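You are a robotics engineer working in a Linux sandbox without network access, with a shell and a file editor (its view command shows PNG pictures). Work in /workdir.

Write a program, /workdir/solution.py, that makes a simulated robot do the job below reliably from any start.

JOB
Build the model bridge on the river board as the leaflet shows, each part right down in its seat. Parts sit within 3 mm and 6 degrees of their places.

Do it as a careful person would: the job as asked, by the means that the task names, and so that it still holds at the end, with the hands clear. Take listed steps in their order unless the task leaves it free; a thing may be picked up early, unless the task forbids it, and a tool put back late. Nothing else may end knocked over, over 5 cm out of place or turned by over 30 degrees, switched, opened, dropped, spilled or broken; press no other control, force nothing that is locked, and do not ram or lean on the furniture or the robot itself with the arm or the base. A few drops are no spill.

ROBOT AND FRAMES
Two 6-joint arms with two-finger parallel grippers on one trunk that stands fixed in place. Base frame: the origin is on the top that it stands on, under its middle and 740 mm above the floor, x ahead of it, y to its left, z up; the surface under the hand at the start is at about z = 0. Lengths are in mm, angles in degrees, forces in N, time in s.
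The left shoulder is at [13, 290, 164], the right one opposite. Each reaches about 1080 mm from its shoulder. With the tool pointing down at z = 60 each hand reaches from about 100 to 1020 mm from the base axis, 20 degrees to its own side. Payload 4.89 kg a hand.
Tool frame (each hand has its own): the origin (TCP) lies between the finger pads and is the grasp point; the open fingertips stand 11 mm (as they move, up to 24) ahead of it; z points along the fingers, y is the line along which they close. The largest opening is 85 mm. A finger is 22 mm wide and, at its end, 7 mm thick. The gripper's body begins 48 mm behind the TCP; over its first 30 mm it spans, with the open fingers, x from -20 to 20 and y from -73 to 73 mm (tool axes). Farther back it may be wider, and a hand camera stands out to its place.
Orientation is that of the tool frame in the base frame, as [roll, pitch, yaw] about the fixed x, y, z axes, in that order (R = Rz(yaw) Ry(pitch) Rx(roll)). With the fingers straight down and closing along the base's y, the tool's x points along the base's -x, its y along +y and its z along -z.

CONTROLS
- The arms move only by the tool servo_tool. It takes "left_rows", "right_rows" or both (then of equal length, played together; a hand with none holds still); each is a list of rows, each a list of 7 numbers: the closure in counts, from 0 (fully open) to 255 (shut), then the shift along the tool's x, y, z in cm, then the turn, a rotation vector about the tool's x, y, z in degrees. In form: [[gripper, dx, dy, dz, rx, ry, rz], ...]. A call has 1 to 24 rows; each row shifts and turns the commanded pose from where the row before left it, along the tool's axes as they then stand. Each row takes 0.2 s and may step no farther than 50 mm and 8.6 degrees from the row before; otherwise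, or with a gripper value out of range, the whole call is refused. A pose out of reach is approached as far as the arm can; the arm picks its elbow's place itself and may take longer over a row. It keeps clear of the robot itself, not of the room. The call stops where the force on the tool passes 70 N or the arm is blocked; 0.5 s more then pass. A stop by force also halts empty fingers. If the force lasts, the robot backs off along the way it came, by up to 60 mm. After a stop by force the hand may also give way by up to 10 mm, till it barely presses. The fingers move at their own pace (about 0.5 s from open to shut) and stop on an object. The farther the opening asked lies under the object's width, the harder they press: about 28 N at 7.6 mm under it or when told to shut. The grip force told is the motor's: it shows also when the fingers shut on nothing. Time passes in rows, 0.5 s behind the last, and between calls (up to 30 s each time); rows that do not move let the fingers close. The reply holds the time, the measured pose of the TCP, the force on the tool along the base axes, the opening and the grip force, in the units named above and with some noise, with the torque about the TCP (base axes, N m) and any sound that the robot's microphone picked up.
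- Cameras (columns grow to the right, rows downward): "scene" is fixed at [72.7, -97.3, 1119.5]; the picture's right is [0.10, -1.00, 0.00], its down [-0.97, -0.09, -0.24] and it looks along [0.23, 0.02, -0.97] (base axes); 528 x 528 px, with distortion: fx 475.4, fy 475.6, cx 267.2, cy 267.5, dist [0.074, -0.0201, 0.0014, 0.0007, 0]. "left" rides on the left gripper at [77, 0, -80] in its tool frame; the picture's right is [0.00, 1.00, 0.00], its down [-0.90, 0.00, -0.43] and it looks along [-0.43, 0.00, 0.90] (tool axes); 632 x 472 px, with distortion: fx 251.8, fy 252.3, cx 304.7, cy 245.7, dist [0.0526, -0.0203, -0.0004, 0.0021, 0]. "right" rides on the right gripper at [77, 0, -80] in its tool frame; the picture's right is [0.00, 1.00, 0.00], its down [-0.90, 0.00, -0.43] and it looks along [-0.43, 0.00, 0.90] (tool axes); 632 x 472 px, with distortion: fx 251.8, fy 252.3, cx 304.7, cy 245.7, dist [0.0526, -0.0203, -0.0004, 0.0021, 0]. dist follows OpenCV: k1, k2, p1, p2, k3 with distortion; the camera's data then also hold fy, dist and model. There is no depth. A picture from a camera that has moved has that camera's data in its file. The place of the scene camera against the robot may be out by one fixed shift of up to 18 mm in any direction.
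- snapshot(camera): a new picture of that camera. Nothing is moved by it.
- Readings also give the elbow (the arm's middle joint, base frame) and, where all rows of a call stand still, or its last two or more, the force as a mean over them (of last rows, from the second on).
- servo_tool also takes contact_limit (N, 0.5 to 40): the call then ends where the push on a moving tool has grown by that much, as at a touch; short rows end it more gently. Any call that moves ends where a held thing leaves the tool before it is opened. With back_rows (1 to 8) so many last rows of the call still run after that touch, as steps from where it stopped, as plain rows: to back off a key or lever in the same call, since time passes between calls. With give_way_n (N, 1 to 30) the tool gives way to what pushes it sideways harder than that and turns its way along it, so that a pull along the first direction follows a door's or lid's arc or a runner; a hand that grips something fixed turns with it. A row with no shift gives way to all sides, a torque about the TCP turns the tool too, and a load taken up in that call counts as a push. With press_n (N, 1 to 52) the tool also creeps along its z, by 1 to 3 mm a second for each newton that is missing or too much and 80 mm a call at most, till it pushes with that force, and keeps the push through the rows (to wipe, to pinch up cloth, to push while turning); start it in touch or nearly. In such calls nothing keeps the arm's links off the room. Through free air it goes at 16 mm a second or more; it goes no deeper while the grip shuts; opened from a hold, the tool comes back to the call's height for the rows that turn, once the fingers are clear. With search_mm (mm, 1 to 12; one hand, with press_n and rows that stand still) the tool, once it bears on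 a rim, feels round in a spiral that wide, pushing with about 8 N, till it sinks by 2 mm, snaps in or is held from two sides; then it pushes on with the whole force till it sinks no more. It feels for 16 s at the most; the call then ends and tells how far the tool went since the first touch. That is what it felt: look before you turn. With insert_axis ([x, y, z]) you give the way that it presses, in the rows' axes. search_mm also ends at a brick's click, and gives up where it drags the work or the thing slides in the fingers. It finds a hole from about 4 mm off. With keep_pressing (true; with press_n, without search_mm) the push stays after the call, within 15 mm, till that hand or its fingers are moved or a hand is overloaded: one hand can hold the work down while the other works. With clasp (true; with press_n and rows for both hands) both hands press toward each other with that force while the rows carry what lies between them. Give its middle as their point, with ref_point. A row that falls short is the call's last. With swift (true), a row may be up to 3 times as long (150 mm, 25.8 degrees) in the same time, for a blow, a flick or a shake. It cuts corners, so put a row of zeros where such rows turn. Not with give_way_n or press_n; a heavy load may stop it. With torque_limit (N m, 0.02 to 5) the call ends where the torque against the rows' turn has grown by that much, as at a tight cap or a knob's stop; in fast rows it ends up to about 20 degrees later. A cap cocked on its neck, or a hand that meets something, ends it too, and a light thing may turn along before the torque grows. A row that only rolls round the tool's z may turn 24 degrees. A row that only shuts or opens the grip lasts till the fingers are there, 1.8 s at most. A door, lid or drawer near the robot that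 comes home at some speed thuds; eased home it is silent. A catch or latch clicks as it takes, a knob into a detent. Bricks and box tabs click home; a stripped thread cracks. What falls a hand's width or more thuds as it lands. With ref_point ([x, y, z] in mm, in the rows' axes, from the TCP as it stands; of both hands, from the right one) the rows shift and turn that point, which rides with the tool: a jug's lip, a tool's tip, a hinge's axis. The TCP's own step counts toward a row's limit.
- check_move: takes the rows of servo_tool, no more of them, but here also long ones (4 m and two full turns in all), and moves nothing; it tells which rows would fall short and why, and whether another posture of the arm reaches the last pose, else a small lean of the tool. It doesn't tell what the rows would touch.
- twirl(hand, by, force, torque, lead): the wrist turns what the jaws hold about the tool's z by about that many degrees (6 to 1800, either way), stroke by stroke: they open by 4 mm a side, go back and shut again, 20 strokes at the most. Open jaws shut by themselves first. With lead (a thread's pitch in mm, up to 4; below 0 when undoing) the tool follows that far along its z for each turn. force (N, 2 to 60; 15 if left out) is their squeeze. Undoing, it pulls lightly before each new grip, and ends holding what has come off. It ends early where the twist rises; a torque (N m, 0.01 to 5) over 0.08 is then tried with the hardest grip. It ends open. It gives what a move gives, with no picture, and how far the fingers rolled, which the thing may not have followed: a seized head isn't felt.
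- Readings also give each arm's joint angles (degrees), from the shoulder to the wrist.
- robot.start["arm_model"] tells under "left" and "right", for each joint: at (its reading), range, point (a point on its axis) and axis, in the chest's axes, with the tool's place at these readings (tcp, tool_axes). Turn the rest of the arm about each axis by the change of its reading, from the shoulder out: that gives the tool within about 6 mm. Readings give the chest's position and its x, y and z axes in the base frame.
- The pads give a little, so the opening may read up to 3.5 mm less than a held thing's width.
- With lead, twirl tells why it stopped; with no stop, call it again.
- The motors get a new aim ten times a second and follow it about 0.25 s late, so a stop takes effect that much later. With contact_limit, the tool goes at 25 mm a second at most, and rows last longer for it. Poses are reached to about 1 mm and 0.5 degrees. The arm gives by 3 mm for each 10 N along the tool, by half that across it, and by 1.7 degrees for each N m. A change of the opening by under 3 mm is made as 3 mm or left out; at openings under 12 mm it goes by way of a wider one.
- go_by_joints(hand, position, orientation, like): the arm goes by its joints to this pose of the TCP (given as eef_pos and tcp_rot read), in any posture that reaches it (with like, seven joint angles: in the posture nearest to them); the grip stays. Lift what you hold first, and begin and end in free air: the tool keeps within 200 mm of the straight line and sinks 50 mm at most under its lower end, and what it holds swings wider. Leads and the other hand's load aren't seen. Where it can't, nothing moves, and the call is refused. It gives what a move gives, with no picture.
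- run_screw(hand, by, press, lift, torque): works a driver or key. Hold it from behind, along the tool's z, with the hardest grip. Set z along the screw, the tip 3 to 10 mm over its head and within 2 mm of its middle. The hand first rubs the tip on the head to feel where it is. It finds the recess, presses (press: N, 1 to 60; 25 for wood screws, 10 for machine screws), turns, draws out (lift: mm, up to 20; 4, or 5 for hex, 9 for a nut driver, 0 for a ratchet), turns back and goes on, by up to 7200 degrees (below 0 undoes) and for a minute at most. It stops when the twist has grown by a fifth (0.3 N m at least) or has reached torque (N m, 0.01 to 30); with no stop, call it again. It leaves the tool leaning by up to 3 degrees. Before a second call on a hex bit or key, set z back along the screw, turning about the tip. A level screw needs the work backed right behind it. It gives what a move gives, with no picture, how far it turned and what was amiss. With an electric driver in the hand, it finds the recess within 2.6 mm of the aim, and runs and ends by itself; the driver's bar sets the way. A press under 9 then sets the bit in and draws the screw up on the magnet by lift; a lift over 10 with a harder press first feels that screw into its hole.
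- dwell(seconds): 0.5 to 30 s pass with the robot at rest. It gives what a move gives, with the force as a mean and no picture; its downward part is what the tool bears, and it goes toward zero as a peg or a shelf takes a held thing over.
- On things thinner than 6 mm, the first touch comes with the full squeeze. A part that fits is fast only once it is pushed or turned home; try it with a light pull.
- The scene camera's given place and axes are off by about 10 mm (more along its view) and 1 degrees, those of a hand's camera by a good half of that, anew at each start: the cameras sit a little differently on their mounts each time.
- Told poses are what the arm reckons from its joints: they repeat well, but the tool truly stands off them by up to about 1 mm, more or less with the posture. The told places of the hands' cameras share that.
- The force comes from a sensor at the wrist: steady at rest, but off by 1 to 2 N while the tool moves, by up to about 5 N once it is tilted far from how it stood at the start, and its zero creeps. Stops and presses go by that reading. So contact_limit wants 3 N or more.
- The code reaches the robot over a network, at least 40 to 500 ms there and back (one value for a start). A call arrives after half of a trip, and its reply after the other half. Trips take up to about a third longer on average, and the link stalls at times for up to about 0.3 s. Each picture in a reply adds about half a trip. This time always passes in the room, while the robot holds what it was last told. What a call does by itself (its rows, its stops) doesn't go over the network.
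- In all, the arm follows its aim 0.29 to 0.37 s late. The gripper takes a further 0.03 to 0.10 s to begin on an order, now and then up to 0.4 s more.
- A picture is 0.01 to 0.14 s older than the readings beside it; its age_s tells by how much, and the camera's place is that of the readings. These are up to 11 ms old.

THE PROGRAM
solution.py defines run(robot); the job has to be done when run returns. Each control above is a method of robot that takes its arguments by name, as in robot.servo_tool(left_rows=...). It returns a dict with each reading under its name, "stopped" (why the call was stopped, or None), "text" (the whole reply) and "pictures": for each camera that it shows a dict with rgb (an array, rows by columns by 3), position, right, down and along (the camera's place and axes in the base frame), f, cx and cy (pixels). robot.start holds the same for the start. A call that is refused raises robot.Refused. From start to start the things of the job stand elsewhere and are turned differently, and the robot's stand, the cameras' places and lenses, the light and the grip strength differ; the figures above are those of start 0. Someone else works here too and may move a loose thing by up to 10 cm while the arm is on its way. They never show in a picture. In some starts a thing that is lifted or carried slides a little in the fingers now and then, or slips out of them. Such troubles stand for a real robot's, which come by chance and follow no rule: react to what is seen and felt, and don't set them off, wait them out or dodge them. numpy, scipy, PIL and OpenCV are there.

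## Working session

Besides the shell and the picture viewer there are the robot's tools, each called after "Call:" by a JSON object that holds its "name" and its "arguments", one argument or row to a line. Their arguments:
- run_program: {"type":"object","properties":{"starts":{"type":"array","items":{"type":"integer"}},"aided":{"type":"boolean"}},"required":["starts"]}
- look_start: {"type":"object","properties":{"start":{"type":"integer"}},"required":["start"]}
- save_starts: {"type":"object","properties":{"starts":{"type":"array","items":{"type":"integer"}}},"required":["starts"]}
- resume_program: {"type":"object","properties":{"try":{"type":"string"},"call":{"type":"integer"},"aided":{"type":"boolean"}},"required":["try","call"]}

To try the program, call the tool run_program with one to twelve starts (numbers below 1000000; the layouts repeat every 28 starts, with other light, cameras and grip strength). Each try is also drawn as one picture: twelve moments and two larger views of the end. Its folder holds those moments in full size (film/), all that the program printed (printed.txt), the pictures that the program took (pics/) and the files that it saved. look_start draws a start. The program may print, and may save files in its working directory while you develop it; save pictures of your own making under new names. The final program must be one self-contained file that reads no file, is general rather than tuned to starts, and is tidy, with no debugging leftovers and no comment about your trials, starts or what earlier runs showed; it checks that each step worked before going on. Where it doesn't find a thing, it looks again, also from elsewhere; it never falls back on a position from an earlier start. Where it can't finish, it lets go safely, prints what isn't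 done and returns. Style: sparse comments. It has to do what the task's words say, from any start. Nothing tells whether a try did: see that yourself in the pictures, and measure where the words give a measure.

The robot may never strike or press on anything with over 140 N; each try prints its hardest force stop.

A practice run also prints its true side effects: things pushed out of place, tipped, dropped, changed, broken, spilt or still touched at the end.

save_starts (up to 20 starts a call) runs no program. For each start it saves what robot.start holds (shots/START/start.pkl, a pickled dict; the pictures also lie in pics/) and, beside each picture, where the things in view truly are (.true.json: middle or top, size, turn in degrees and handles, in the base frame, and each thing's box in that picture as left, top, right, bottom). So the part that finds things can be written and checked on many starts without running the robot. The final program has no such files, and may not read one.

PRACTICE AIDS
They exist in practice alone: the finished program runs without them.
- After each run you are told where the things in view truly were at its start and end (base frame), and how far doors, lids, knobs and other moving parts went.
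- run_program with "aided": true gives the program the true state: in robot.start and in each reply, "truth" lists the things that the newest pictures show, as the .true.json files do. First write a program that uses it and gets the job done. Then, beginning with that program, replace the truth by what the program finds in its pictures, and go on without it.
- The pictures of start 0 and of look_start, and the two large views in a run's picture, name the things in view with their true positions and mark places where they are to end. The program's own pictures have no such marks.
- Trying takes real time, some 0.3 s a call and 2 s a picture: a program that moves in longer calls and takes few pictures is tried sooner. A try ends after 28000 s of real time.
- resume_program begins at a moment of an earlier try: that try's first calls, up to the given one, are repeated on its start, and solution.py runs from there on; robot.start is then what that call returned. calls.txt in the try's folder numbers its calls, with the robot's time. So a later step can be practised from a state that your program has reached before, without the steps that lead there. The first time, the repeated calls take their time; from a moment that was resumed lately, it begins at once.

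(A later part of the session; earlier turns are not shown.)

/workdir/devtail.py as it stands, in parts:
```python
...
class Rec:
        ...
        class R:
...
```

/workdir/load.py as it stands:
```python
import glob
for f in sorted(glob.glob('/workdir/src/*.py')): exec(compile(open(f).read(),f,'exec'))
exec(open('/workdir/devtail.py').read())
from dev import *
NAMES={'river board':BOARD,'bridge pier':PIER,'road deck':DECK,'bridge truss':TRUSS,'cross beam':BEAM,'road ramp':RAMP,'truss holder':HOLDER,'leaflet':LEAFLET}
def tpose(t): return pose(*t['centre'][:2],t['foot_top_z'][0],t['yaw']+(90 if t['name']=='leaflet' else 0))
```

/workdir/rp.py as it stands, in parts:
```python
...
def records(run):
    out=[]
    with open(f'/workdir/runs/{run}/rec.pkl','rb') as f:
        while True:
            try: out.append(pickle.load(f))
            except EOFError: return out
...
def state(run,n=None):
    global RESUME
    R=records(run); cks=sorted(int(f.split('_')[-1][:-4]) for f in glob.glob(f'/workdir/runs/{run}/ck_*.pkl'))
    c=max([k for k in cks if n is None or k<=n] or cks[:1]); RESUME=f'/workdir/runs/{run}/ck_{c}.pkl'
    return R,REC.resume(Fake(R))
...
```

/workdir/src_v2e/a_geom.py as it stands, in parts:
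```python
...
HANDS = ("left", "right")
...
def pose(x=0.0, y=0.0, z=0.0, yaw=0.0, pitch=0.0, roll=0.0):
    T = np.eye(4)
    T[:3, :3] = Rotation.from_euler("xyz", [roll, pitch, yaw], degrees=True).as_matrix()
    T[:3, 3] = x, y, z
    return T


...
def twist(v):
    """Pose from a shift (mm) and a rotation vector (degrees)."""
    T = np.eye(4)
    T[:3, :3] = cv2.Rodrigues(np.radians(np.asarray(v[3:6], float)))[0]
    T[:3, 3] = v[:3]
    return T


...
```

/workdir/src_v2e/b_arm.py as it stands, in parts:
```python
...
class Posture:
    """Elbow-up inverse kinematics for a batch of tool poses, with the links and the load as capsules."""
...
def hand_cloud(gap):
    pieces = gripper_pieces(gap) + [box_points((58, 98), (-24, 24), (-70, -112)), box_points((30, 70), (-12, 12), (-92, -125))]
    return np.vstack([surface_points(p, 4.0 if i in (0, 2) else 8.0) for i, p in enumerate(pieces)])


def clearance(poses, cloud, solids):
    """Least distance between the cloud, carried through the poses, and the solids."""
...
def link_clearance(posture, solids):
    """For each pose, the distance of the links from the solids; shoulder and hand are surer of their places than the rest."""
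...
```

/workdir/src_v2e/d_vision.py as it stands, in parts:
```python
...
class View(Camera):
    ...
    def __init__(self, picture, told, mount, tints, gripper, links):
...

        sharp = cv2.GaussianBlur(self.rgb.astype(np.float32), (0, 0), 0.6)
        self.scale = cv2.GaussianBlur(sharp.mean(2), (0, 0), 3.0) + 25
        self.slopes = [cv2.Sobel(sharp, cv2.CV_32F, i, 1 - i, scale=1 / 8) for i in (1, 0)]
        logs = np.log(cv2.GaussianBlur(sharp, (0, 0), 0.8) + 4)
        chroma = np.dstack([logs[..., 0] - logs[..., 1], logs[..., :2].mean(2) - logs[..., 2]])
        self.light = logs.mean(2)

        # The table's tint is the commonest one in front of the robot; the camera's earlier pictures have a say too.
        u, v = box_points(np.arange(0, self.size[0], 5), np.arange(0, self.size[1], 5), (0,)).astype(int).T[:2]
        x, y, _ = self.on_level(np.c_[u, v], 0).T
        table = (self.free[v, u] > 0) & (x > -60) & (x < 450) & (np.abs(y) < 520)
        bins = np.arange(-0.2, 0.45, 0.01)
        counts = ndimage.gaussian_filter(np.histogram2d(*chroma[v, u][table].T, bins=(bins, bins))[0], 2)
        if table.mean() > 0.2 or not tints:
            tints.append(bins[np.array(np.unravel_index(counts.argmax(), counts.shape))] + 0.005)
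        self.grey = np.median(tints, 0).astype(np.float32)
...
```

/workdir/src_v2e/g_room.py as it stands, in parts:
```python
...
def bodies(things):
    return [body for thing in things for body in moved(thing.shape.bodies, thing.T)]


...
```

```bash
cd /workdir && cat src/e_motion.py src/c_kit.py
```

```text
# ---------------------------------------------------------------- moving

class Setback(Exception):
    """A step did not work out. lost: the shape that has gone missing, and where it was last known to be."""

    def __init__(self, text, lost=None):
        super().__init__(text)
        self.lost = lost


class Load:
    """A part in a hand: the grip that it was taken with, its pose in the tool's frame, and whether that pose is sure."""

    def __init__(self, shape, grip, sure=True):
        self.shape, self.grip, self.width, self.T, self.sure = shape, grip, grip.width, inv(grip.T), sure


def carried_cloud(load):
    if load:
        return np.r_[hand_cloud(load.width)[::4], apply(load.T, load.shape.cloud[::3]), apply(load.T, load.shape.hull.points)]
    return hand_cloud(85)[::4]


def rest_poses(hand):
    poses = []
    for angle, span, z in itertools.product((10, -15, 35, -40, 60, -80, -120, -160, 90, 120), (400, 300), (380, 500)):
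        a = -SIDE[hand] * angle
        poses.append(tool(*(SHOULDER[hand] + apply(pose(yaw=a), [span, 0, 0]))[:2], z, a))
    return [T for T, slack in zip(poses, Posture(hand, poses).slack()) if slack > 10]


def overhead(hand, T, height):
    """The pose so much higher up; at the end of the arm's reach it lies nearer to the shoulder."""
    poses = [shifted(T, height * UP + step * unit((SHOULDER[hand] - T[:3, 3]) * [1, 1, 0])) for step in range(0, 121, 10)]
    return poses[np.argmax(Posture(hand, poses).reserve > 4)]


def crossings(hand, A, B, wide):
    """Simple ways from A to B: straight, round the shoulder, and by a stop nearer to it or farther out."""
    for span, arc in itertools.product((None, 400, 520, 330)[:1 + 3 * wide], (False, True)):
        stops = [A, B]
        if span:
            half = sweep(hand, A, B, True)
            stops.insert(1, half[(len(half) - 1) // 2].copy())
            stops[1][:2, 3] = SHOULDER[hand][:2] + span * unit(stops[1][:2, 3] - SHOULDER[hand][:2])
        yield stops, arc


class Arms:
    """Plays paths on the arms and keeps track of the commanded poses."""

    def __init__(self, robot, room):
        self.robot, self.reading, self.room = robot, robot.start, room
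        self.aim = {h: self.measured(h) for h in HANDS}
        self.doubt = dict.fromkeys(HANDS, 0.3)
        self.opening, self.load = dict.fromkeys(HANDS, 85), dict.fromkeys(HANDS)
        self.rests, self.link_room, self.refused = {h: rest_poses(h) for h in HANDS}, 14.0, []

    def measured(self, hand):
        return pose(*self.reading[hand + "_eef_pos"], *self.reading[hand + "_tcp_rot"][::-1])

    def gap(self, hand):
        return self.reading[hand + "_finger_gap"]

    def force(self, hand):
        return np.array(self.reading.get(hand + "_mean force") or self.reading[hand + "_wrist_force"], float)

    def rows(self, hand, poses):
        steps = [untwist(inv(a) @ b) * [0.1, 0.1, 0.1, 1, 1, 1] for a, b in zip([self.aim[hand]] + poses, poses)]
        return [[255 - 3 * self.opening[hand], *map(float, step)] for step in steps]

    def play(self, hand, poses=(), still=0, retreating=False, **options):
        """Runs through the poses; tells whether a touch ended the move."""
        path = [T for a, b in itertools.pairwise([self.aim[hand], *poses]) for T in between(a, b, 49, 8.5)]
        poses = path + [path[-1] if path else self.aim[hand]] * still
        for i in range(0, len(poses), 24):
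            chunk, start, load, self.refused = poses[i:i + 24], self.aim[hand], self.load[hand], []
            try:
                self.reading = self.robot.servo_tool(**{hand + "_rows": self.rows(hand, chunk)}, **options)
            except self.robot.Refused as refusal:
                raise Setback(f"a move of the {hand} hand was refused: {refusal}") from None
            stop, end, reached = self.reading["stopped"] or "", chunk[-1], self.measured(hand)
            touched = "as much as was asked" in stop
            if touched:
                way = unit(end[:3, 3] - start[:3, 3])
                self.aim[hand] = shifted(end, way * (way @ (reached - end)[:3, 3]))
            elif "press_n" in options:
                self.aim[hand], self.doubt[hand] = raised(reached, -0.36 * self.force(hand)[2]), 4.0
            elif stop or np.abs(untwist(inv(end) @ reached)).max() > 8:
                self.aim[hand], self.doubt[hand], stop = reached, 4.0, stop or "it fell short"
            else:
                self.aim[hand] = end
            if load and ("left the tool" in stop or self.gap(hand) < load.width - 4):
                self.load[hand] = None
                raise Setback(f"the {load.shape.name} slipped out of the {hand} hand", (load.shape, apply(reached @ load.T, load.shape.middle)))
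            if touched:
                return True
            if stop:
                passed = [start] + chunk
                last = np.argmin([np.linalg.norm(untwist(inv(T) @ reached)) for T in passed])
                if not retreating:
                    self.play(hand, [passed[max(0, last - 1)]], retreating=True)
                raise Setback(f"the {hand} hand was stopped: {stop}")
        if path and still and not options:
            # Resting poses scatter about the commanded one, so their running mean tells where that lies.
            gain = self.doubt[hand] / (self.doubt[hand] + 1)
            self.aim[hand] = self.aim[hand] @ twist(gain * untwist(inv(self.aim[hand]) @ self.measured(hand)))
            self.doubt[hand] = gain + 0.05
        return False

    def line(self, hand, goal, step=30.0, still=0, **options):
        return self.play(hand, between(self.aim[hand], goal, step), still, **options)

    def press(self, hand, force, poses=(), still=4):
        self.play(hand, poses, still, press_n=force, insert_axis=[float(v) for v in -self.aim[hand][2, :3]])

    def press_home(self, hand, force):
        for _ in range(4):
            self.press(hand, force)
            if self.force(hand)[2] > 0.7 * force:
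                return

    def set_fingers(self, hand, opening):
        self.opening[hand] = min(85, opening)
        if opening:
            self.load[hand] = None
        self.play(hand, still=2)

    def grip(self, hand, width):
        """Shuts the fingers; on wide things by steps, since there the tips move forward as well and would strike."""
        for opening in [width + 4, width - 3] * (width > 30) + [0]:
            self.set_fingers(hand, opening)

    def rise(self, hand, height):
        """Goes straight up to this height, or as far toward it as the arm can."""
        poses = [raised(self.aim[hand], dz) for dz in np.arange(0, height - self.aim[hand][2, 3] + 10, 20)]
        if len(poses) > 1:
            slack = Posture(hand, poses).slack()
            slack = np.minimum(slack, Posture(hand, poses).slack_to(Posture(OTHER[hand], self.aim[OTHER[hand]])))
            self.line(hand, poses[np.cumprod(slack >= min(0, slack[0] - 1)).sum() - 1], still=2)

    def reachable(self, hand, poses):
        spaced = [poses[i] for i in np.unique(np.linspace(0, len(poses) - 1, 25).round().astype(int)[1:])]
        question = {hand + "_rows": self.rows(hand, spaced)}
        with contextlib.suppress(self.robot.Refused):
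            if question not in self.refused and "fall short" not in self.robot.check_move(**question)["text"]:
                return True
        self.refused.append(question)
        return False

    def routes(self, hand, start, goal, load, solids):
        """Ways that rise, cross over and come down again, clear of the solids and of the arm itself. Loads stay low."""
        cloud, ends, clutter = carried_cloud(load), Posture(hand, [start, goal], load), [self.room.clutter]
        low = [apply(T, cloud)[:, 2].min() for T in (start, goal)]
        slack = min(0.0, ends.slack().min() - 1)
        link_room = min(self.link_room, link_clearance(Posture(hand, start), solids + clutter)[0] - 2)
        margin = min(12.0, clearance(raised(start, max(0.0, 120 - low[0])), cloud, solids) - 5, clearance(goal, cloud, solids) - 1)

        def ways(level, plain):
            A, B = (overhead(hand, T, level - z) if level > z else T for T, z in zip((start, goal), low))
            ascent = between(start, A, 30) + [A] if A[2, 3] > start[2, 3] + 1 else []
            descent = [B] + between(B, goal, 35) if B[2, 3] > goal[2, 3] else []
            for stops, arc in crossings(hand, A, B, level >= 120) if plain else ((way, False) for way in detours(hand, A, B, load, slack)):
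                onward = [T for a, b in itertools.pairwise(stops) for T in sweep(hand, a, b, arc)] + descent
                posture = Posture(hand, ascent + onward, load)
                if posture.slack().min() >= slack and np.abs(np.diff(posture.roll)).max(initial=0) < 90:
                    if link_clearance(posture, solids + clutter).min() > link_room:
                        dense = [T for a, b in itertools.pairwise([A] + onward) for T in between(a, b, 16, 6)]
                        if clearance(dense, cloud, solids + clutter * (level < 120)) > margin:
                            yield ascent + onward

        found = False
        if link_clearance(Posture(hand, goal), solids + clutter)[0] > link_room:
            for level in [24, 42, 66, 98] * bool(load) + [120, 160, 220, 300]:
                for path in ways(level, True):
                    found = True
                    yield path
            if not found:
                yield from ways(150, False)

    def refuges(self, hand, coming):
        """Poses in which this arm would be clear of the other one's coming postures: the roomy ones first, the present one best."""
        slacks = [(min(p.slack_to(Posture(hand, T)).min() for p in coming), T) for T in [self.aim[hand]] + self.rests[hand]]
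        return [T for slack, T in sorted(slacks, key=lambda pair: pair[0] < 30) if slack > 0]

    def make_way(self, hand, coming, polite=True):
        refuges = self.refuges(hand, coming)
        moves = (T is self.aim[hand] or not self.load[hand] and self.travel(hand, T, polite=polite) for T in refuges[:6])
        return any(moves) or any(T is self.aim[hand] for T in refuges)

    def travel(self, hand, goal, then=(), polite=False):
        """Goes to the goal through free air; the poses in then, which are to follow, have to be open as well.

        A polite move leaves the other arm where it is."""
        other, then, load = OTHER[hand], list(then), self.load[hand]
        for i, path in enumerate(itertools.islice(self.routes(hand, self.aim[hand], goal, load, self.room.obstacles()), 9)):
            posture = Posture(hand, path + then, load)
            slack = posture.slack_to(Posture(other, self.aim[other]))
            if slack.min() < 30 and not polite and i < 3 and self.make_way(other, [posture]) or slack.min() > np.clip(slack[0] - 1, -8, 0):
                if self.reachable(hand, path + then):
                    self.play(hand, path, still=2)
                    return True
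        return False
# ---------------------------------------------------------------- the kit

def block(xs, ys, zs, colour):
    return Solid(box_points(xs, ys, zs), colour)


def plate(outline, half, colour):
    """An outline in the x-z plane, with a thickness along y."""
    return Solid([(x, y, z) for x, z in outline for y in (-half, half)], colour)


def patch(xs, ys, z, colour, layer=1):
    """Colour printed on a level face."""
    return block(xs, ys, (z - 0.3, z + 0.02 * layer), colour)


def disc(radius, z, sides=12):
    angles = np.arange(sides) * 2 * np.pi / sides
    return np.c_[radius * np.cos(angles), radius * np.sin(angles), np.full(sides, z)]


class Shape:
    """A kind of thing: its solids as seen, its bodies as bumped into, and samples along its edges."""

    def __init__(self, name, solids, bodies=None, period=180, samples=None):
        self.name, self.solids, self.period, self.members = name, solids, period, [(self, np.eye(4))]
        self.hull = Solid(np.vstack([s.points for s in solids]))
        self.bodies = bodies or [self.hull]
        self.size = np.ptp(self.hull.points, axis=0)
        self.middle = (self.hull.points.max(0) + self.hull.points.min(0)) / 2
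        self.points, self.tangents, self.weights = samples or edge_samples(solids, np.clip(self.size.max() / 45, 1.5, 6.0))

    def cloud(self):
        return np.vstack([surface_points(s.points, 6.0) for s in self.bodies])

    def lowest(self, T):
        return apply(T, self.hull.points)[:, 2].min()

    def apart(self, A, B):
        """How far a corner has to go from one pose to the other."""
        twins = [apply(B @ pose(yaw=turn), self.hull.points) for turn in range(0, 360, self.period)]
        return np.linalg.norm(twins - apply(A, self.hull.points), axis=2).max(1).min()

    def slides(self, T, share=0.25):
        """Poses in steps along its length, out to a share of that either way."""
        n = int(share * self.size.max() / 10)
        return [T @ pose(*(10 * i * (self.size == self.size.max()))) for i in range(-n, n + 1)]

    def laid(self, T, level):
        """The nearest pose in which it lies square on this level."""
        axis = T[:3, np.abs(T[2, :3]).argmax()]
        T = turned(T, swing(axis * np.sign(axis[2]), UP), apply(T, self.middle))
        return raised(T, level - self.lowest(T))


def moved(solids, T):
    return [s.moved(T) for s in solids]


def joined(name, members, period=360):
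    """One shape out of several (shape, pose) pairs."""
    samples = zip(*((apply(T, s.points), s.tangents @ T[:3, :3].T, s.weights) for s, T in members))
    shape = Shape(name, [b for s, T in members for b in moved(s.solids, T)], [b for s, T in members for b in moved(s.bodies, T)],
                  period, [np.concatenate(column) for column in samples])
    shape.members = members
    return shape


def edge_samples(solids, step):
    """Points, directions and weights along the edges; of two that run close together the upper, later one counts."""
    samples, taken = [], np.zeros((0, 2, 3))
    for solid in (s for s in reversed(solids) if s.colour != "any"):
        for a, b in sorted(solid.edges(), key=lambda ends: -ends[0][2] - ends[1][2]):
            length = np.linalg.norm(b - a)
            if length > 2.2:
                n, inset = max(3, int(length / step)), min(1.5 / length, 0.3)
                points = a + (b - a) * np.linspace(inset, 1 - inset, n)[:, None]
                beside = taken[np.abs(unit(taken[:, 1] - taken[:, 0]) @ (b - a)) > 0.99 * length]
                gaps = segment_gap(points[:, None], points[:, None], beside[:, 0], beside[:, 1])
                samples += [(p, (b - a) / length, (6 / n) ** 0.5) for p in points[(gaps > 1.15).all(1)]]
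                taken = np.r_[taken, [(a, b)]]
    return map(np.array, zip(*samples))


def board_shape():
    outline = [(sx * x, sy * y) for x, y in ((225, 47), (222.7, 52.7), (217, 55)) for sx in (1, -1) for sy in (1, -1)]
    solids = [Solid([(x, y, z) for x, y in outline for z in zs], colour)
              for zs, colour in (((0, 19.9), "wood"), ((19.7, 20), "green"))]
    solids.append(patch((-55, 55), (-55.01, 55.01), 20, "blue"))
    for s in (1, -1):
        solids += [patch((s * 54, s * 71), (-55.02, 55.02), 20, "any", 2),
                   patch((s * 75.7, s * 100.3), (-28.3, 28.3), 20, "wood"),
                   patch((s * 104.6, s * 215.2), (-22.3, 22.3), 20, "wood")]
    return Shape("board", solids)


def pier_shape():
    body = Solid(np.r_[box_points((-11.95, 11.95), (-27.9, 27.9), (1, 33.9)), box_points((-11, 11), (-27, 27), (0,))], "stone")
    peg = Solid(np.r_[disc(4, 33.8), disc(4, 42.5), disc(2.2, 46)], "wood", True)
    return Shape("pier", [body, peg], [body, peg])


def deck_shape():
    solids = [block((-103, 103), (-29, 29), (0, 13.9), "wood"), patch((-103.01, 103.01), (-29.01, 29.01), 14, "road", 0)]
    solids += [patch((-84.3, 84.3), (y - 3.3, y + 3.3), 14, "wood") for y in (-22, 22)]
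    solids += [patch((x - 7, x + 7), (-1.2, 1.2), 14, "white") for x in range(-56, 57, 28)]
    return Shape("deck", solids)


def truss_shape():
    pieces = [[(-82.8, 0), (82.8, 0), (84, 1.2), (84, 14), (82.1, 18), (-82.1, 18), (-84, 14), (-84, 1.2)],
              [(-64.2, 55), (64.2, 55), (58.9, 66), (-58.9, 66)]]
    for s in (1, -1):
        pieces += [[(s * x, z) for x, z in outline] for outline in (
            [(84, 14), (58.9, 66), (49.5, 66), (74.5, 14)],
            [(5.3, 65), (5.3, 70.5), (6.8, 72), (35.2, 72), (36.7, 70.5), (36.7, 65)],
            [(47.3, 65), (47.3, 70.5), (48.8, 72), (56, 72), (59.38, 65)])]
    solids = [plate(outline, 3, "red") for outline in pieces]
    return Shape("truss", solids + [plate([(-73, 18), (73, 18), (55, 55), (-55, 55)], 2.9, "any")])


def beam_shape():
    pieces = [[(-31, 7), (31, 7), (31, 20), (-31, 20)],
              [(-17.2, 0), (17.2, 0), (18.7, 1.5), (18.7, 8), (-18.7, 8), (-18.7, 1.5)]]
    pieces += [[(s * x, z) for x, z in ((26.8, 0), (31, 0), (31, 8), (25.3, 8), (25.3, 1.5))] for s in (1, -1)]
    return Shape("beam", [plate(outline, 5, "yellow").moved(pose(yaw=90)) for outline in pieces])


def ramp_shape():
    slope = pose(z=28, pitch=-np.degrees(np.arctan2(40, 110)))
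    solids = [plate([(-55, 0), (55, 0), (55, 48), (-55, 8)], 22, "wood"), patch((-57.5, 57.5), (-21, 21), 0, "road").moved(slope)]
    solids += [patch((x - 7, x + 7), (-1.2, 1.2), 0, "white", 2).moved(slope) for x in (-42, -14, 14, 42)]
    return Shape("ramp", solids, period=360)


BOARD, PIER, DECK, TRUSS, BEAM, RAMP = board_shape(), pier_shape(), deck_shape(), truss_shape(), beam_shape(), ramp_shape()
HOLDER = Shape("holder", [block((-55, 55), (-38, 38), (0, 26), "wood")])
RACK = joined("rack", [(HOLDER, pose()), (TRUSS, pose(0, 22, 12)), (TRUSS, pose(0, -22, 12))], 180)
TABLE = block((-2000, 2000), (-2000, 2000), (-100, 0), "any")
FEET = [Solid(np.r_[disc(100, -100, 24), disc(100, 230, 24)] + base * [1, 1, 0]) for base in SHOULDER.values()]
LEAFLET = Shape("leaflet", [plate([(-96, 0), (-94, 0), (58, 264), (56, 265)], 210, "paper"), block((-94, 96), (-210, 210), (0, 1), "paper")],
                [plate([(-98, 0), (97, 0), (70, 267), (54, 267)], 212, "any")], 360)

# The leaflet's steps in their order: the seats in the board's frame, how deep they are, and which part forms them.
SEATS = {PIER: [pose(x, 0, 14) for x in (88, -88)],
         DECK: [pose(0, 0, 48)],
         TRUSS: [pose(0, y, 53) for y in (22, -22)],
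         BEAM: [pose(x, 0, 112) for x in (0, 42, -42)],
         RAMP: [pose(160, 0, 14, 180), pose(-160, 0, 14)]}
DEPTHS = {PIER: 6, DECK: 12, TRUSS: 9, BEAM: 13, RAMP: 6}
BEARERS = {DECK: PIER, TRUSS: DECK, BEAM: TRUSS}
```

```bash
cd /workdir && export OMP_NUM_THREADS=1 OPENBLAS_NUM_THREADS=1 && cat sh.py calls.py near.py rp.py devtail.py; ls runs/033_start58 runs/033_start58/film; python sh.py 033_start58 305 360
```

```text
import sys,re
# compact trace: sh.py run [from] [to] [-regex to drop]
run=sys.argv[1]; a=int(sys.argv[2]) if len(sys.argv)>2 else 0; z=int(sys.argv[3]) if len(sys.argv)>3 else 9999
keep=sys.argv[4] if len(sys.argv)>4 else None
for l in open(f'/workdir/runs/{run}/trace.txt'):
    n=int(l.split()[0][1:])
    if not a<=n<=z: continue
    if keep:
        if not re.search(keep,l): continue
    elif re.search(r'CHECKPOINT| site | bearers |chart|  still|lookout| board |  take ',l): continue
    l=l.replace('-0.0','0').replace('0.0 ','0 ') if False else re.sub(r'(?<![\d.])-?0\.0(?!\d)','0',l)
    print(l,end='')
import pickle,sys
R=[]
with open(f'/workdir/runs/{sys.argv[1]}/rec.pkl','rb') as f:
    while True:
        try: R.append(pickle.load(f))
        except EOFError: break
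for i in range(int(sys.argv[2]),min(len(R),int(sys.argv[3])+1)):
    r=R[i]
    if r[0]=='servo_tool' and isinstance(r[2],dict):
        h='right' if 'right_rows' in r[1] else 'left'
        print(i,h[0],len(r[1][h+'_rows']),'g%d'%r[1][h+'_rows'][0][0],{k:v for k,v in r[1].items() if 'rows' not in k and k!='insert_axis'} or '',r[2]['t'],r[2][h+'_eef_pos'],r[2][h+'_tcp_rot'],r[2][h+'_wrist_force'],r[2][h+'_finger_gap'],(r[2]['stopped'] or '')[:20], [l for l in r[2]['text'].split('\n') if 'sound' in l.lower() or 'heard' in l.lower()] or '')
    else: print(i,r[0],r[1].get('camera',''))
exec(open('rp.py').read())
import sys
run=sys.argv[1]; L=pose(*map(float,sys.argv[2:4]),0,float(sys.argv[4])+90)
R=records(run); body=moved(LEAFLET.solids,L); last={h:None for h in HANDS}; out=[]
for n,(name,kw,r) in enumerate(R):
    if name not in('start','servo_tool') or isinstance(r,tuple): continue
    for h in HANDS:
        T=pose(*r[h+'_eef_pos'],*r[h+'_tcp_rot'][::-1])
        if h+'_rows' in kw:
            P=[last[h]]
            for row in kw[h+'_rows']: P.append(P[-1]@twist(np.array(row[1:])*[10,10,10,1,1,1]))
            c=clearance(P,hand_cloud(round(r[h+'_finger_gap'])),body); l=link_clearance(Posture(h,P),body).min()
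            if min(c,l)<25: print(n,h,round(c,1),round(l,1),T[:3,3].round(),np.round(r[h+'_wrist_force'],1))
        last[h]=T
exec(open('/workdir/load.py').read())
def records(run):
    out=[]
    with open(f'/workdir/runs/{run}/rec.pkl','rb') as f:
        while True:
            try: out.append(pickle.load(f))
            except EOFError: return out
import time
def trace(*a):
    print(' '.join(f'{x:.2f}' if isinstance(x,(float,np.floating)) else str(np.round(x,1)) if isinstance(x,np.ndarray) else str(x) for x in a))
class Fake:
    Refused=RuntimeError
    def __init__(s,R): s.R=R; s.start=R[0][2]; s.i=0
    def snapshot(s,camera): return s.R[s.i][2]
def state(run,n=None):
    global RESUME
    R=records(run); cks=sorted(int(f.split('_')[-1][:-4]) for f in glob.glob(f'/workdir/runs/{run}/ck_*.pkl'))
    c=max([k for k in cks if n is None or k<=n] or cks[:1]); RESUME=f'/workdir/runs/{run}/ck_{c}.pkl'
    return R,REC.resume(Fake(R))
def viewat(b,i):
    R=b.arms.robot.R; assert R[i][0]=='snapshot',[k for k in range(max(0,i-8),min(len(R),i+8)) if R[k][0]=='snapshot']
    b.arms.robot.i=i; b.arms.reading=next(r[2] for r in R[i::-1] if r[0] in('servo_tool','start','dwell','go_by_joints'))
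    return b.scout.look(R[i][1]['camera'])
def draw(v,fits=(),z=2,crop=False,mask=False,gain=1.25):
    im=np.clip(cv2.cvtColor(v.rgb,cv2.COLOR_RGB2BGR).astype(np.float32)*gain,0,255)
    if mask: im[...,0]+=60*(1-v.free)
    im=cv2.resize(np.clip(im,0,255).astype(np.uint8),None,fx=z,fy=z,interpolation=cv2.INTER_CUBIC); al=[]
    for f in fits:
        e=Edges(v,f.shape,f.T,getattr(f,'others',[]),5,getattr(f,'held',False)); pl,w=e.matches(np.zeros(7),0.7)
        for p,q in zip(e.uv,w/e.weight):
            c=(0,255,0) if q>0.5 else (0,255,255) if q>0.2 else (255,0,255)
            cv2.circle(im,tuple(np.round(((p+0.5)*z-0.5)*8).astype(int)),8,c,-1,cv2.LINE_AA,3)
        al.append(e.uv)
    if crop and sum(map(len,al)):
        al=np.vstack(al)*z; a=np.maximum(al.min(0)-30,0).astype(int); b=(al.max(0)+30).astype(int); im=im[a[1]:b[1],a[0]:b[0]]
    return im
import pickle, os, time
def trace(*a):
    def f(x):
        if isinstance(x,(float,np.floating)): return f'{x:.2f}'
        if isinstance(x,np.ndarray): return '['+' '.join(f'{v:.1f}' for v in x.ravel())+']'
        return str(x)
    with open('trace.txt','a') as fh: fh.write(f'#{REC.n} '+' '.join(map(f,a))+'\n')
class Rec:
    n=0; pics=0
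    def wrap(self,robot):
        if type(robot).__name__=='Replay': return robot
        rec=self
        class R:
            Refused=robot.Refused; start=robot.start
            def __getattr__(s,name):
                def call(**kw):
                    rec.n+=1
                    try: r=getattr(robot,name)(**kw)
                    except robot.Refused as e:
                        rec.save((name,kw,('refused',str(e)))); raise
                    rec.save((name,kw,r))
                    if name=='servo_tool' and r['stopped'] and 'contact_limit' not in kw: trace('STOP',r['stopped'][:150])
                    return r
                return call
        self.save(('start',{},robot.start)); return R()
    def save(self,item):
        with open('rec.pkl','ab') as fh: pickle.dump(item,fh)
    def view(self,v): v.n=self.n
    def note(self,*a):
        with open('notes.pkl','ab') as fh: pickle.dump((self.n,*a),fh)
REC=Rec()
RESUME=None; TRIAL=None
def _known(robot):
    k={n:v for n,v in globals().items() if isinstance(v,(Shape,type)) and getattr(v,'__module__','')==Shape.__module__ or isinstance(v,Shape)}
    for i,(sh,seats) in enumerate(SEATS.items()):
        for j,T in enumerate(seats): k[f'seat{i}_{j}']=T
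        for j,g in enumerate(grips(sh)): k[f'grip{i}_{j}']=g
    k['robot']=robot
    return k
def checkpoint(self,b):
    ids={id(v):n for n,v in _known(b.arms.robot).items()}
    class P(pickle.Pickler):
        def persistent_id(s,o): return None if isinstance(o,str) else ids.get(id(o)) or ('view' if isinstance(o,View) else None)
    with open(f'ck_{self.n}.pkl','wb') as f: P(f).dump(b)
    trace('CHECKPOINT')
def resume(self,robot):
    k=_known(robot)
    class U(pickle.Unpickler):
        def persistent_load(s,n): return k.get(n)
    b=U(open(RESUME,'rb')).load(); b.scout.recent=[]; b.arms.link_room=14.0; b.__dict__.setdefault("shaken",False); b.arms.refused=[]; b.planner.failures=[f for f in b.planner.failures if len(f)==2]
    for t in b.room.things: t.views=[]
    if not hasattr(b.room.clutter,'tinted'): b.room.clutter.tinted=np.zeros(b.room.clutter.voxels.shape[:2],bool)
    return b
Rec.checkpoint=checkpoint; Rec.resume=resume
runs/033_start58:
calls.txt
ck_0.pkl
ck_103.pkl
ck_127.pkl
ck_145.pkl
ck_181.pkl
ck_204.pkl
ck_226.pkl
ck_248.pkl
ck_262.pkl
ck_30.pkl
ck_304.pkl
ck_325.pkl
ck_343.pkl
ck_357.pkl
ck_37.pkl
ck_441.pkl
ck_50.pkl
ck_562.pkl
ck_647.pkl
ck_682.pkl
ck_704.pkl
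ck_723.pkl
ck_731.pkl
ck_761.pkl
ck_766.pkl
ck_787.pkl
ck_795.pkl
ck_86.pkl
film
film.png
notes.pkl
pics
printed.txt
rec.pkl
solution.py
trace.txt

runs/033_start58/film:
00_0s.png
01_60s.png
02_94s.png
03_158s.png
04_224s.png
05_355s.png
06_490s.png
07_713s.png
08_835s.png
09_1035s.png
10_1226s.png
11_1439s.png
#309 confirm beam 0.91 0.72 1.00 108 [1.7 -0.3 0 0.2 -0.4 0.5]
#312 took False 10.10 [-0.7 0.4 0.4 0.5 -0.3 0.2] [0.1 0.3 1.2]
#316  held 62 0.90 25.39 [0 0.1 0 0 0.1 -0.2] 0.90 25.74 [0.1 0 0.7 0.6 0.1 -0.4]
#319  held 62 0.85 23.58 [0.1 0 0 0 -0.2 0] 0.85 23.89 [0.1 -0.8 2.1 0.6 -0.3 -0.1]
#321  down [0.3 -0.3 -0.2 -0.1 0.1 0.1] [-0.8 -0.1 1.9] False
#322  press [0.5 -0.4 -0.3 -0.1 0 0.1] [-1.7 -0.1 7.4] False
#325   rise beam -0.18 -0.45
#325 SEATED beam 97 0.71 [0 -0.1 0 0.5 0 0.1] 0.71 [0.4 -0.6 1.9 0.7 -1.0 0] 524.60
#325   rise beam 0.30 -0.22
#325 move beam right 25.00 [198.6 -105.4 40.6] 311.85 49.70 82 to [280.0 -120.0 0] False
#330 confirm beam 0.54 0.92 1.00 517 [1.3 0 0.3 0.2 -0.9 -0.4]
#335 took False 61.90 [0.2 0.2 0.2 0.1 0 -0.2] [-1.4 1.6 2.7]
#341 laid beam [280.6 -119.9 1.4 -0.1 0 179.8] 1.39
#343 move beam right 1.97 [280.6 -119.9 28.2] 269.80 0.00 30 to [206.7 75.1 112.0] True
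#348 confirm beam 0.95 0.95 1.00 111 [1.3 0.5 0.1 0.1 0 1.6]
#351 took False 10.10 [-0.2 0.2 -0.1 -0.2 0.3 0.1] [0.4 0.3 0.6]
#355  held 77 0.85 28.50 [0 -0.1 0.1 0 -0.3 0] 0.88 30.28 [0 -0.5 1.0 0.2 -0.4 -0.1]
```

```bash
cd /workdir && export OMP_NUM_THREADS=1 OPENBLAS_NUM_THREADS=1 && python calls.py 033_start58 312 356
```

```text
312 r 2 g255  506.8 [461.0, -264.3, 28.8] [180.0, -0.3, -37.3] [0.5, 0.4, 1.3] 10.1  
313 r 3 g255  508.1 [461.0, -264.0, 53.5] [179.8, 0.3, -37.3] [0.2, 0.2, 0.1] 10.1  
314 check_move 
315 r 11 g255  511.2 [182.7, -62.6, 189.4] [179.7, 0.0, -10.0] [0.5, -0.4, -0.4] 10.1  
316 snapshot right
317 r 2 g255  513.0 [192.5, -7.7, 183.7] [179.7, -0.1, -10.0] [0.2, 0.2, 0.2] 10.1  
318 r 7 g255 {'contact_limit': 6} 515.1 [192.9, -8.2, 161.3] [179.7, -0.1, -10.0] [0.0, 0.8, 0.9] 10.1  
319 snapshot right
320 r 1 g255  516.9 [192.8, -8.0, 158.0] [179.7, -0.1, -10.0] [0.6, -0.5, 0.4] 10.1  
321 r 10 g255 {'contact_limit': 3.5} 519.6 [192.9, -7.9, 140.9] [179.7, -0.2, -10.0] [0.0, -0.8, 1.9] 10.1  
322 r 4 g255 {'press_n': 9} 521.1 [193.1, -7.7, 140.8] [179.8, -0.2, -10.0] [-0.1, -1.6, 8.1] 10.1  
323 r 2 g201  522.7 [193.0, -7.6, 140.9] [179.7, -0.1, -10.0] [0.2, -0.5, 0.3] 18.1  
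324 r 6 g201  524.6 [193.1, -7.8, 197.0] [179.7, -0.1, -10.0] [-0.4, -0.2, 0.0] 18.1  
325 snapshot right
326 r 2 g9  528.4 [193.2, -7.8, 196.9] [179.7, -0.1, -10.0] [-0.3, -0.2, -0.2] 82.7  
327 check_move 
328 r 24 g9  534.1 [193.8, -91.2, 148.0] [173.9, -40.7, 168.4] [-1.2, 1.3, 1.8] 82.7  
329 r 10 g9  536.8 [194.2, -108.9, 100.5] [171.6, -49.2, 132.0] [-1.3, 2.3, 2.1] 82.7  
330 snapshot right
331 r 1 g9  538.1 [195.3, -108.2, 91.4] [172.8, -48.4, 130.7] [-1.4, 2.2, 1.8] 82.7  
332 r 11 g9 {'contact_limit': 8} 541.3 [198.7, -105.5, 39.6] [172.7, -48.3, 130.7] [-1.6, 2.1, 2.3] 82.7  
333 r 2 g57  542.7 [198.7, -105.5, 39.6] [172.7, -48.3, 130.7] [-1.4, 1.8, 2.4] 65.9  
334 r 2 g78  544.0 [198.7, -105.6, 39.6] [172.7, -48.3, 130.7] [-1.4, 2.0, 2.6] 61.9  
335 r 2 g255  545.1 [198.7, -105.6, 39.7] [172.7, -48.4, 130.7] [-1.5, 1.7, 2.5] 61.9  
336 r 3 g255  546.4 [198.4, -105.0, 63.7] [172.7, -48.3, 130.6] [-0.9, 2.2, 0.9] 61.9  
337 check_move 
338 r 24 g255  552.2 [263.0, -114.6, 120.6] [178.0, 12.9, -80.2] [0.1, 0.2, 0.9] 61.9  
339 r 16 g255  556.1 [297.1, -120.1, 49.9] [180.0, 45.0, -0.3] [-0.8, 0.0, 2.9] 61.9  
340 r 12 g255 {'contact_limit': 3.5} 559.0 [297.5, -120.0, 23.0] [-180.0, 45.0, -0.2] [-0.8, 0.8, 3.3] 61.9 stopped in row 12 (r 
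341 r 4 g255 {'press_n': 5} 560.5 [297.6, -120.0, 23.0] [-180.0, 45.0, -0.2] [-0.9, 0.6, 3.2] 61.9  
342 r 2 g33  561.8 [297.6, -119.9, 23.0] [-180.0, 45.0, -0.2] [-0.8, 0.6, 2.2] 73.9  
343 r 6 g33  563.8 [297.5, -120.1, 82.6] [-180.0, 45.0, -0.2] [-0.3, 0.6, 2.2] 73.9  
344 r 2 g165  565.6 [297.5, -120.1, 82.5] [-180.0, 45.0, -0.2] [-0.1, 0.7, 2.2] 30.4  
345 check_move 
346 r 24 g165  571.3 [287.1, -119.8, 134.9] [179.9, 17.9, -162.1] [0.3, 0.6, 0.5] 30.4  
347 r 19 g165  575.9 [279.9, -119.9, 88.8] [179.8, 0.1, 90.0] [-0.3, 0.1, 1.1] 30.4  
348 snapshot right
349 r 1 g165  577.1 [279.1, -120.3, 79.7] [-179.7, 0.4, 91.5] [0.0, 0.4, 0.8] 30.4  
350 r 11 g165 {'contact_limit': 8} 580.2 [279.0, -120.2, 28.2] [-179.8, 0.4, 91.5] [0.5, 0.0, 0.8] 30.4  
351 r 2 g255  581.6 [279.0, -120.2, 28.1] [-179.8, 0.4, 91.5] [0.4, 0.3, 0.5] 10.1  
352 r 3 g255  582.9 [278.9, -120.2, 52.3] [-179.7, 0.4, 91.5] [-0.2, 0.3, 0.5] 10.1  
353 check_move 
354 r 17 g255  587.2 [196.2, 20.6, 188.6] [-179.8, -0.2, 169.9] [-0.1, 0.1, -0.4] 10.1  
355 snapshot right
356 r 6 g255  589.8 [196.6, 20.8, 308.5] [-179.8, -0.2, 169.8] [0.1, 0.7, -0.1] 10.1  
```

```bash
cd /workdir && export OMP_NUM_THREADS=1 OPENBLAS_NUM_THREADS=1 && cat > shots.py <<'E'
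exec(open('rp.py').read())
import sys
run=sys.argv[1]; R=records(run); ims=[]; z=float(sys.argv[2])
for i in map(int,sys.argv[3:]):
    assert R[i][0]=='snapshot',[k for k in range(max(0,i-8),min(len(R),i+8)) if R[k][0]=='snapshot']
    im=cv2.cvtColor(np.array(R[i][2]['pictures'][R[i][1]['camera']]['rgb']),cv2.COLOR_RGB2BGR)
    im=cv2.resize(im,None,fx=z,fy=z,interpolation=cv2.INTER_AREA); cv2.putText(im,str(i),(5,18),0,0.6,(0,0,255),2); ims.append(im)
c=2 if z>0.7 else 3
while len(ims)%c: ims.append(ims[0]*0)
cv2.imwrite('t.png',np.vstack([np.hstack(ims[i:i+c]) for i in range(0,len(ims),c)]))
E
python shots.py 033_start58 0.75 325 330 348 355
```

```text
(no output)
```

View /workdir/t.png

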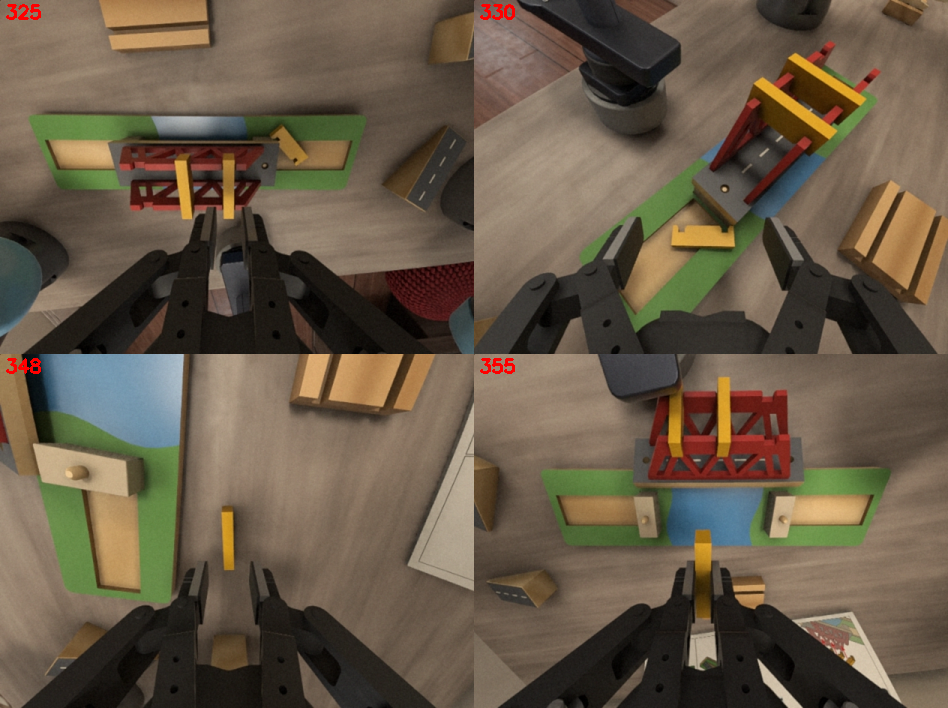

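```bash
cd /workdir && export OMP_NUM_THREADS=1 OPENBLAS_NUM_THREADS=1 && cat > near2.py <<'E'
exec(open('rp.py').read())
import sys
run=sys.argv[1]; a,z=map(int,sys.argv[2:4]); R,b=state(run,a)
body=bodies([b.room.site]); last={h:None for h in HANDS}
for n,(name,kw,r) in enumerate(R[:z+1]):
    if name not in('start','servo_tool') or isinstance(r,tuple): continue
    for h in HANDS:
        T=pose(*r[h+'_eef_pos'],*r[h+'_tcp_rot'][::-1])
        if h+'_rows' in kw and n>=a:
            P=[last[h]]
            for row in kw[h+'_rows']: P.append(P[-1]@twist(np.array(row[1:])*[10,10,10,1,1,1]))
            cs=[clearance([p],hand_cloud(round(r[h+'_finger_gap'])),body) for p in P]; l=link_clearance(Posture(h,P),body).min()
            print(n,h,round(min(cs),1),int(np.argmin(cs)),len(cs),round(l,1),T[:3,3].round(),np.round(r[h+'_wrist_force'],1))
        last[h]=T
E
python near2.py 033_start58 326 355; cat runs/033_start58/printed.txt; sed -n 325,350p runs/033_start58/calls.txt | cut -c1-200; python - <<'E'
exec(open('/workdir/rp.py').read())
R=records('033_start58')
for i in (329,336,338,339,343,346,347):
    t=R[i][2]['text']; print(i,[l for l in t.split('\n') if not re.match(r'(left|right|chest|t:)',l)] if 're' in globals() else [l for l in t.split('\n') if not l.startswith(('left','right','chest','t:'))])
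for i in (325,330,348,355):
    print(i,[(k if not isinstance(k,dict) else {a:k[a] for a in k if a in('name','middle','turn','top')}) for k in R[i][2].get('truth',[]) if 'deck' in str(k) or 'pier' in str(k)])
E
```

```text
326 right 40.0 0 3 40.0 [193.  -8. 197.] [-0.3 -0.2 -0.2]
328 right 16.3 20 25 40.0 [194. -91. 148.] [-1.2  1.3  1.8]
329 right 21.5 0 11 40.0 [ 194. -109.  100.] [-1.3  2.3  2.1]
331 right 20.3 1 2 40.0 [ 195. -108.   91.] [-1.4  2.2  1.8]
332 right -0.9 9 12 40.0 [ 199. -106.   40.] [-1.6  2.1  2.3]
333 right -3.9 0 3 40.0 [ 199. -106.   40.] [-1.4  1.8  2.4]
334 right -4.4 0 3 40.0 [ 199. -106.   40.] [-1.4  2.   2.6]
335 right -4.4 0 3 40.0 [ 199. -106.   40.] [-1.5  1.7  2.5]
336 right -4.2 0 4 40.0 [ 198. -105.   64.] [-0.9  2.2  0.9]
338 right 1.9 0 25 40.0 [ 263. -115.  121.] [0.1 0.2 0.9]
339 right 40.0 0 17 40.0 [ 297. -120.   50.] [-0.8  0.   2.9]
340 right 40.0 0 13 40.0 [ 298. -120.   23.] [-0.8  0.8  3.3]
341 right 40.0 0 5 40.0 [ 298. -120.   23.] [-0.9  0.6  3.2]
342 right 40.0 0 3 40.0 [ 298. -120.   23.] [-0.8  0.6  2.2]
343 right 40.0 0 7 40.0 [ 298. -120.   83.] [-0.3  0.6  2.2]
344 right 40.0 0 3 40.0 [ 298. -120.   82.] [-0.1  0.7  2.2]
346 right 40.0 0 25 40.0 [ 287. -120.  135.] [0.3 0.6 0.5]
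347 right 35.0 17 20 40.0 [ 280. -120.   89.] [-0.3  0.1  1.1]
349 right 31.0 1 2 40.0 [ 279. -120.   80.] [0.  0.4 0.8]
350 right 21.7 9 12 40.0 [ 279. -120.   28.] [0.5 0.  0.8]
351 right 24.6 0 3 40.0 [ 279. -120.   28.] [0.4 0.3 0.5]
352 right 24.6 0 4 40.0 [ 279. -120.   52.] [-0.2  0.3  0.5]
354 right 19.5 12 18 40.0 [196.  21. 189.] [-0.1  0.1 -0.4]
the pier is no longer where it was
the pier slipped (test, 0.90)
the deck slipped (test, 0.75)
the beam slipped (test, 0.81)
the board is not where it was
a beam does not seem to be in its seat
a beam does not seem to be in its seat
the board is not where it was
a truss does not seem to be in its seat
a truss does not seem to be in its seat
the board is not where it was
a deck does not seem to be in its seat
the deck is no longer where it was
the deck is no longer where it was
the beam is no longer where it was
the beam is no longer where it was
no way was found to bring a deck to its seat
the deck was not gripped
the deck was not gripped
Not in place: 1 x deck, 2 x truss, 3 x beam, 2 x ramp
325 524.7 s snapshot
326 528.4 s servo_tool
327 528.5 s check_move
328 534.1 s servo_tool
329 536.8 s servo_tool
330 536.9 s snapshot
331 538.1 s servo_tool
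332 541.3 s servo_tool
333 542.7 s servo_tool
334 544.0 s servo_tool
335 545.1 s servo_tool
336 546.4 s servo_tool
337 546.6 s check_move
338 552.2 s servo_tool
339 556.1 s servo_tool
340 559.0 s servo_tool
341 560.5 s servo_tool
342 561.8 s servo_tool
343 563.8 s servo_tool
344 565.6 s servo_tool
345 565.8 s check_move
346 571.3 s servo_tool
347 575.9 s servo_tool
348 576.0 s snapshot
349 577.1 s servo_tool
350 580.2 s servo_tool
329 []
336 []
338 []
339 []
343 []
346 []
347 []
325 [{'name': 'bridge pier'}, {'name': 'bridge pier'}, {'name': 'road deck'}]
330 [{'name': 'bridge pier'}, {'name': 'bridge pier'}, {'name': 'road deck'}]
348 [{'name': 'bridge pier'}, {'name': 'bridge pier'}, {'name': 'road deck'}]
355 [{'name': 'bridge pier'}, {'name': 'bridge pier'}, {'name': 'road deck'}]
```

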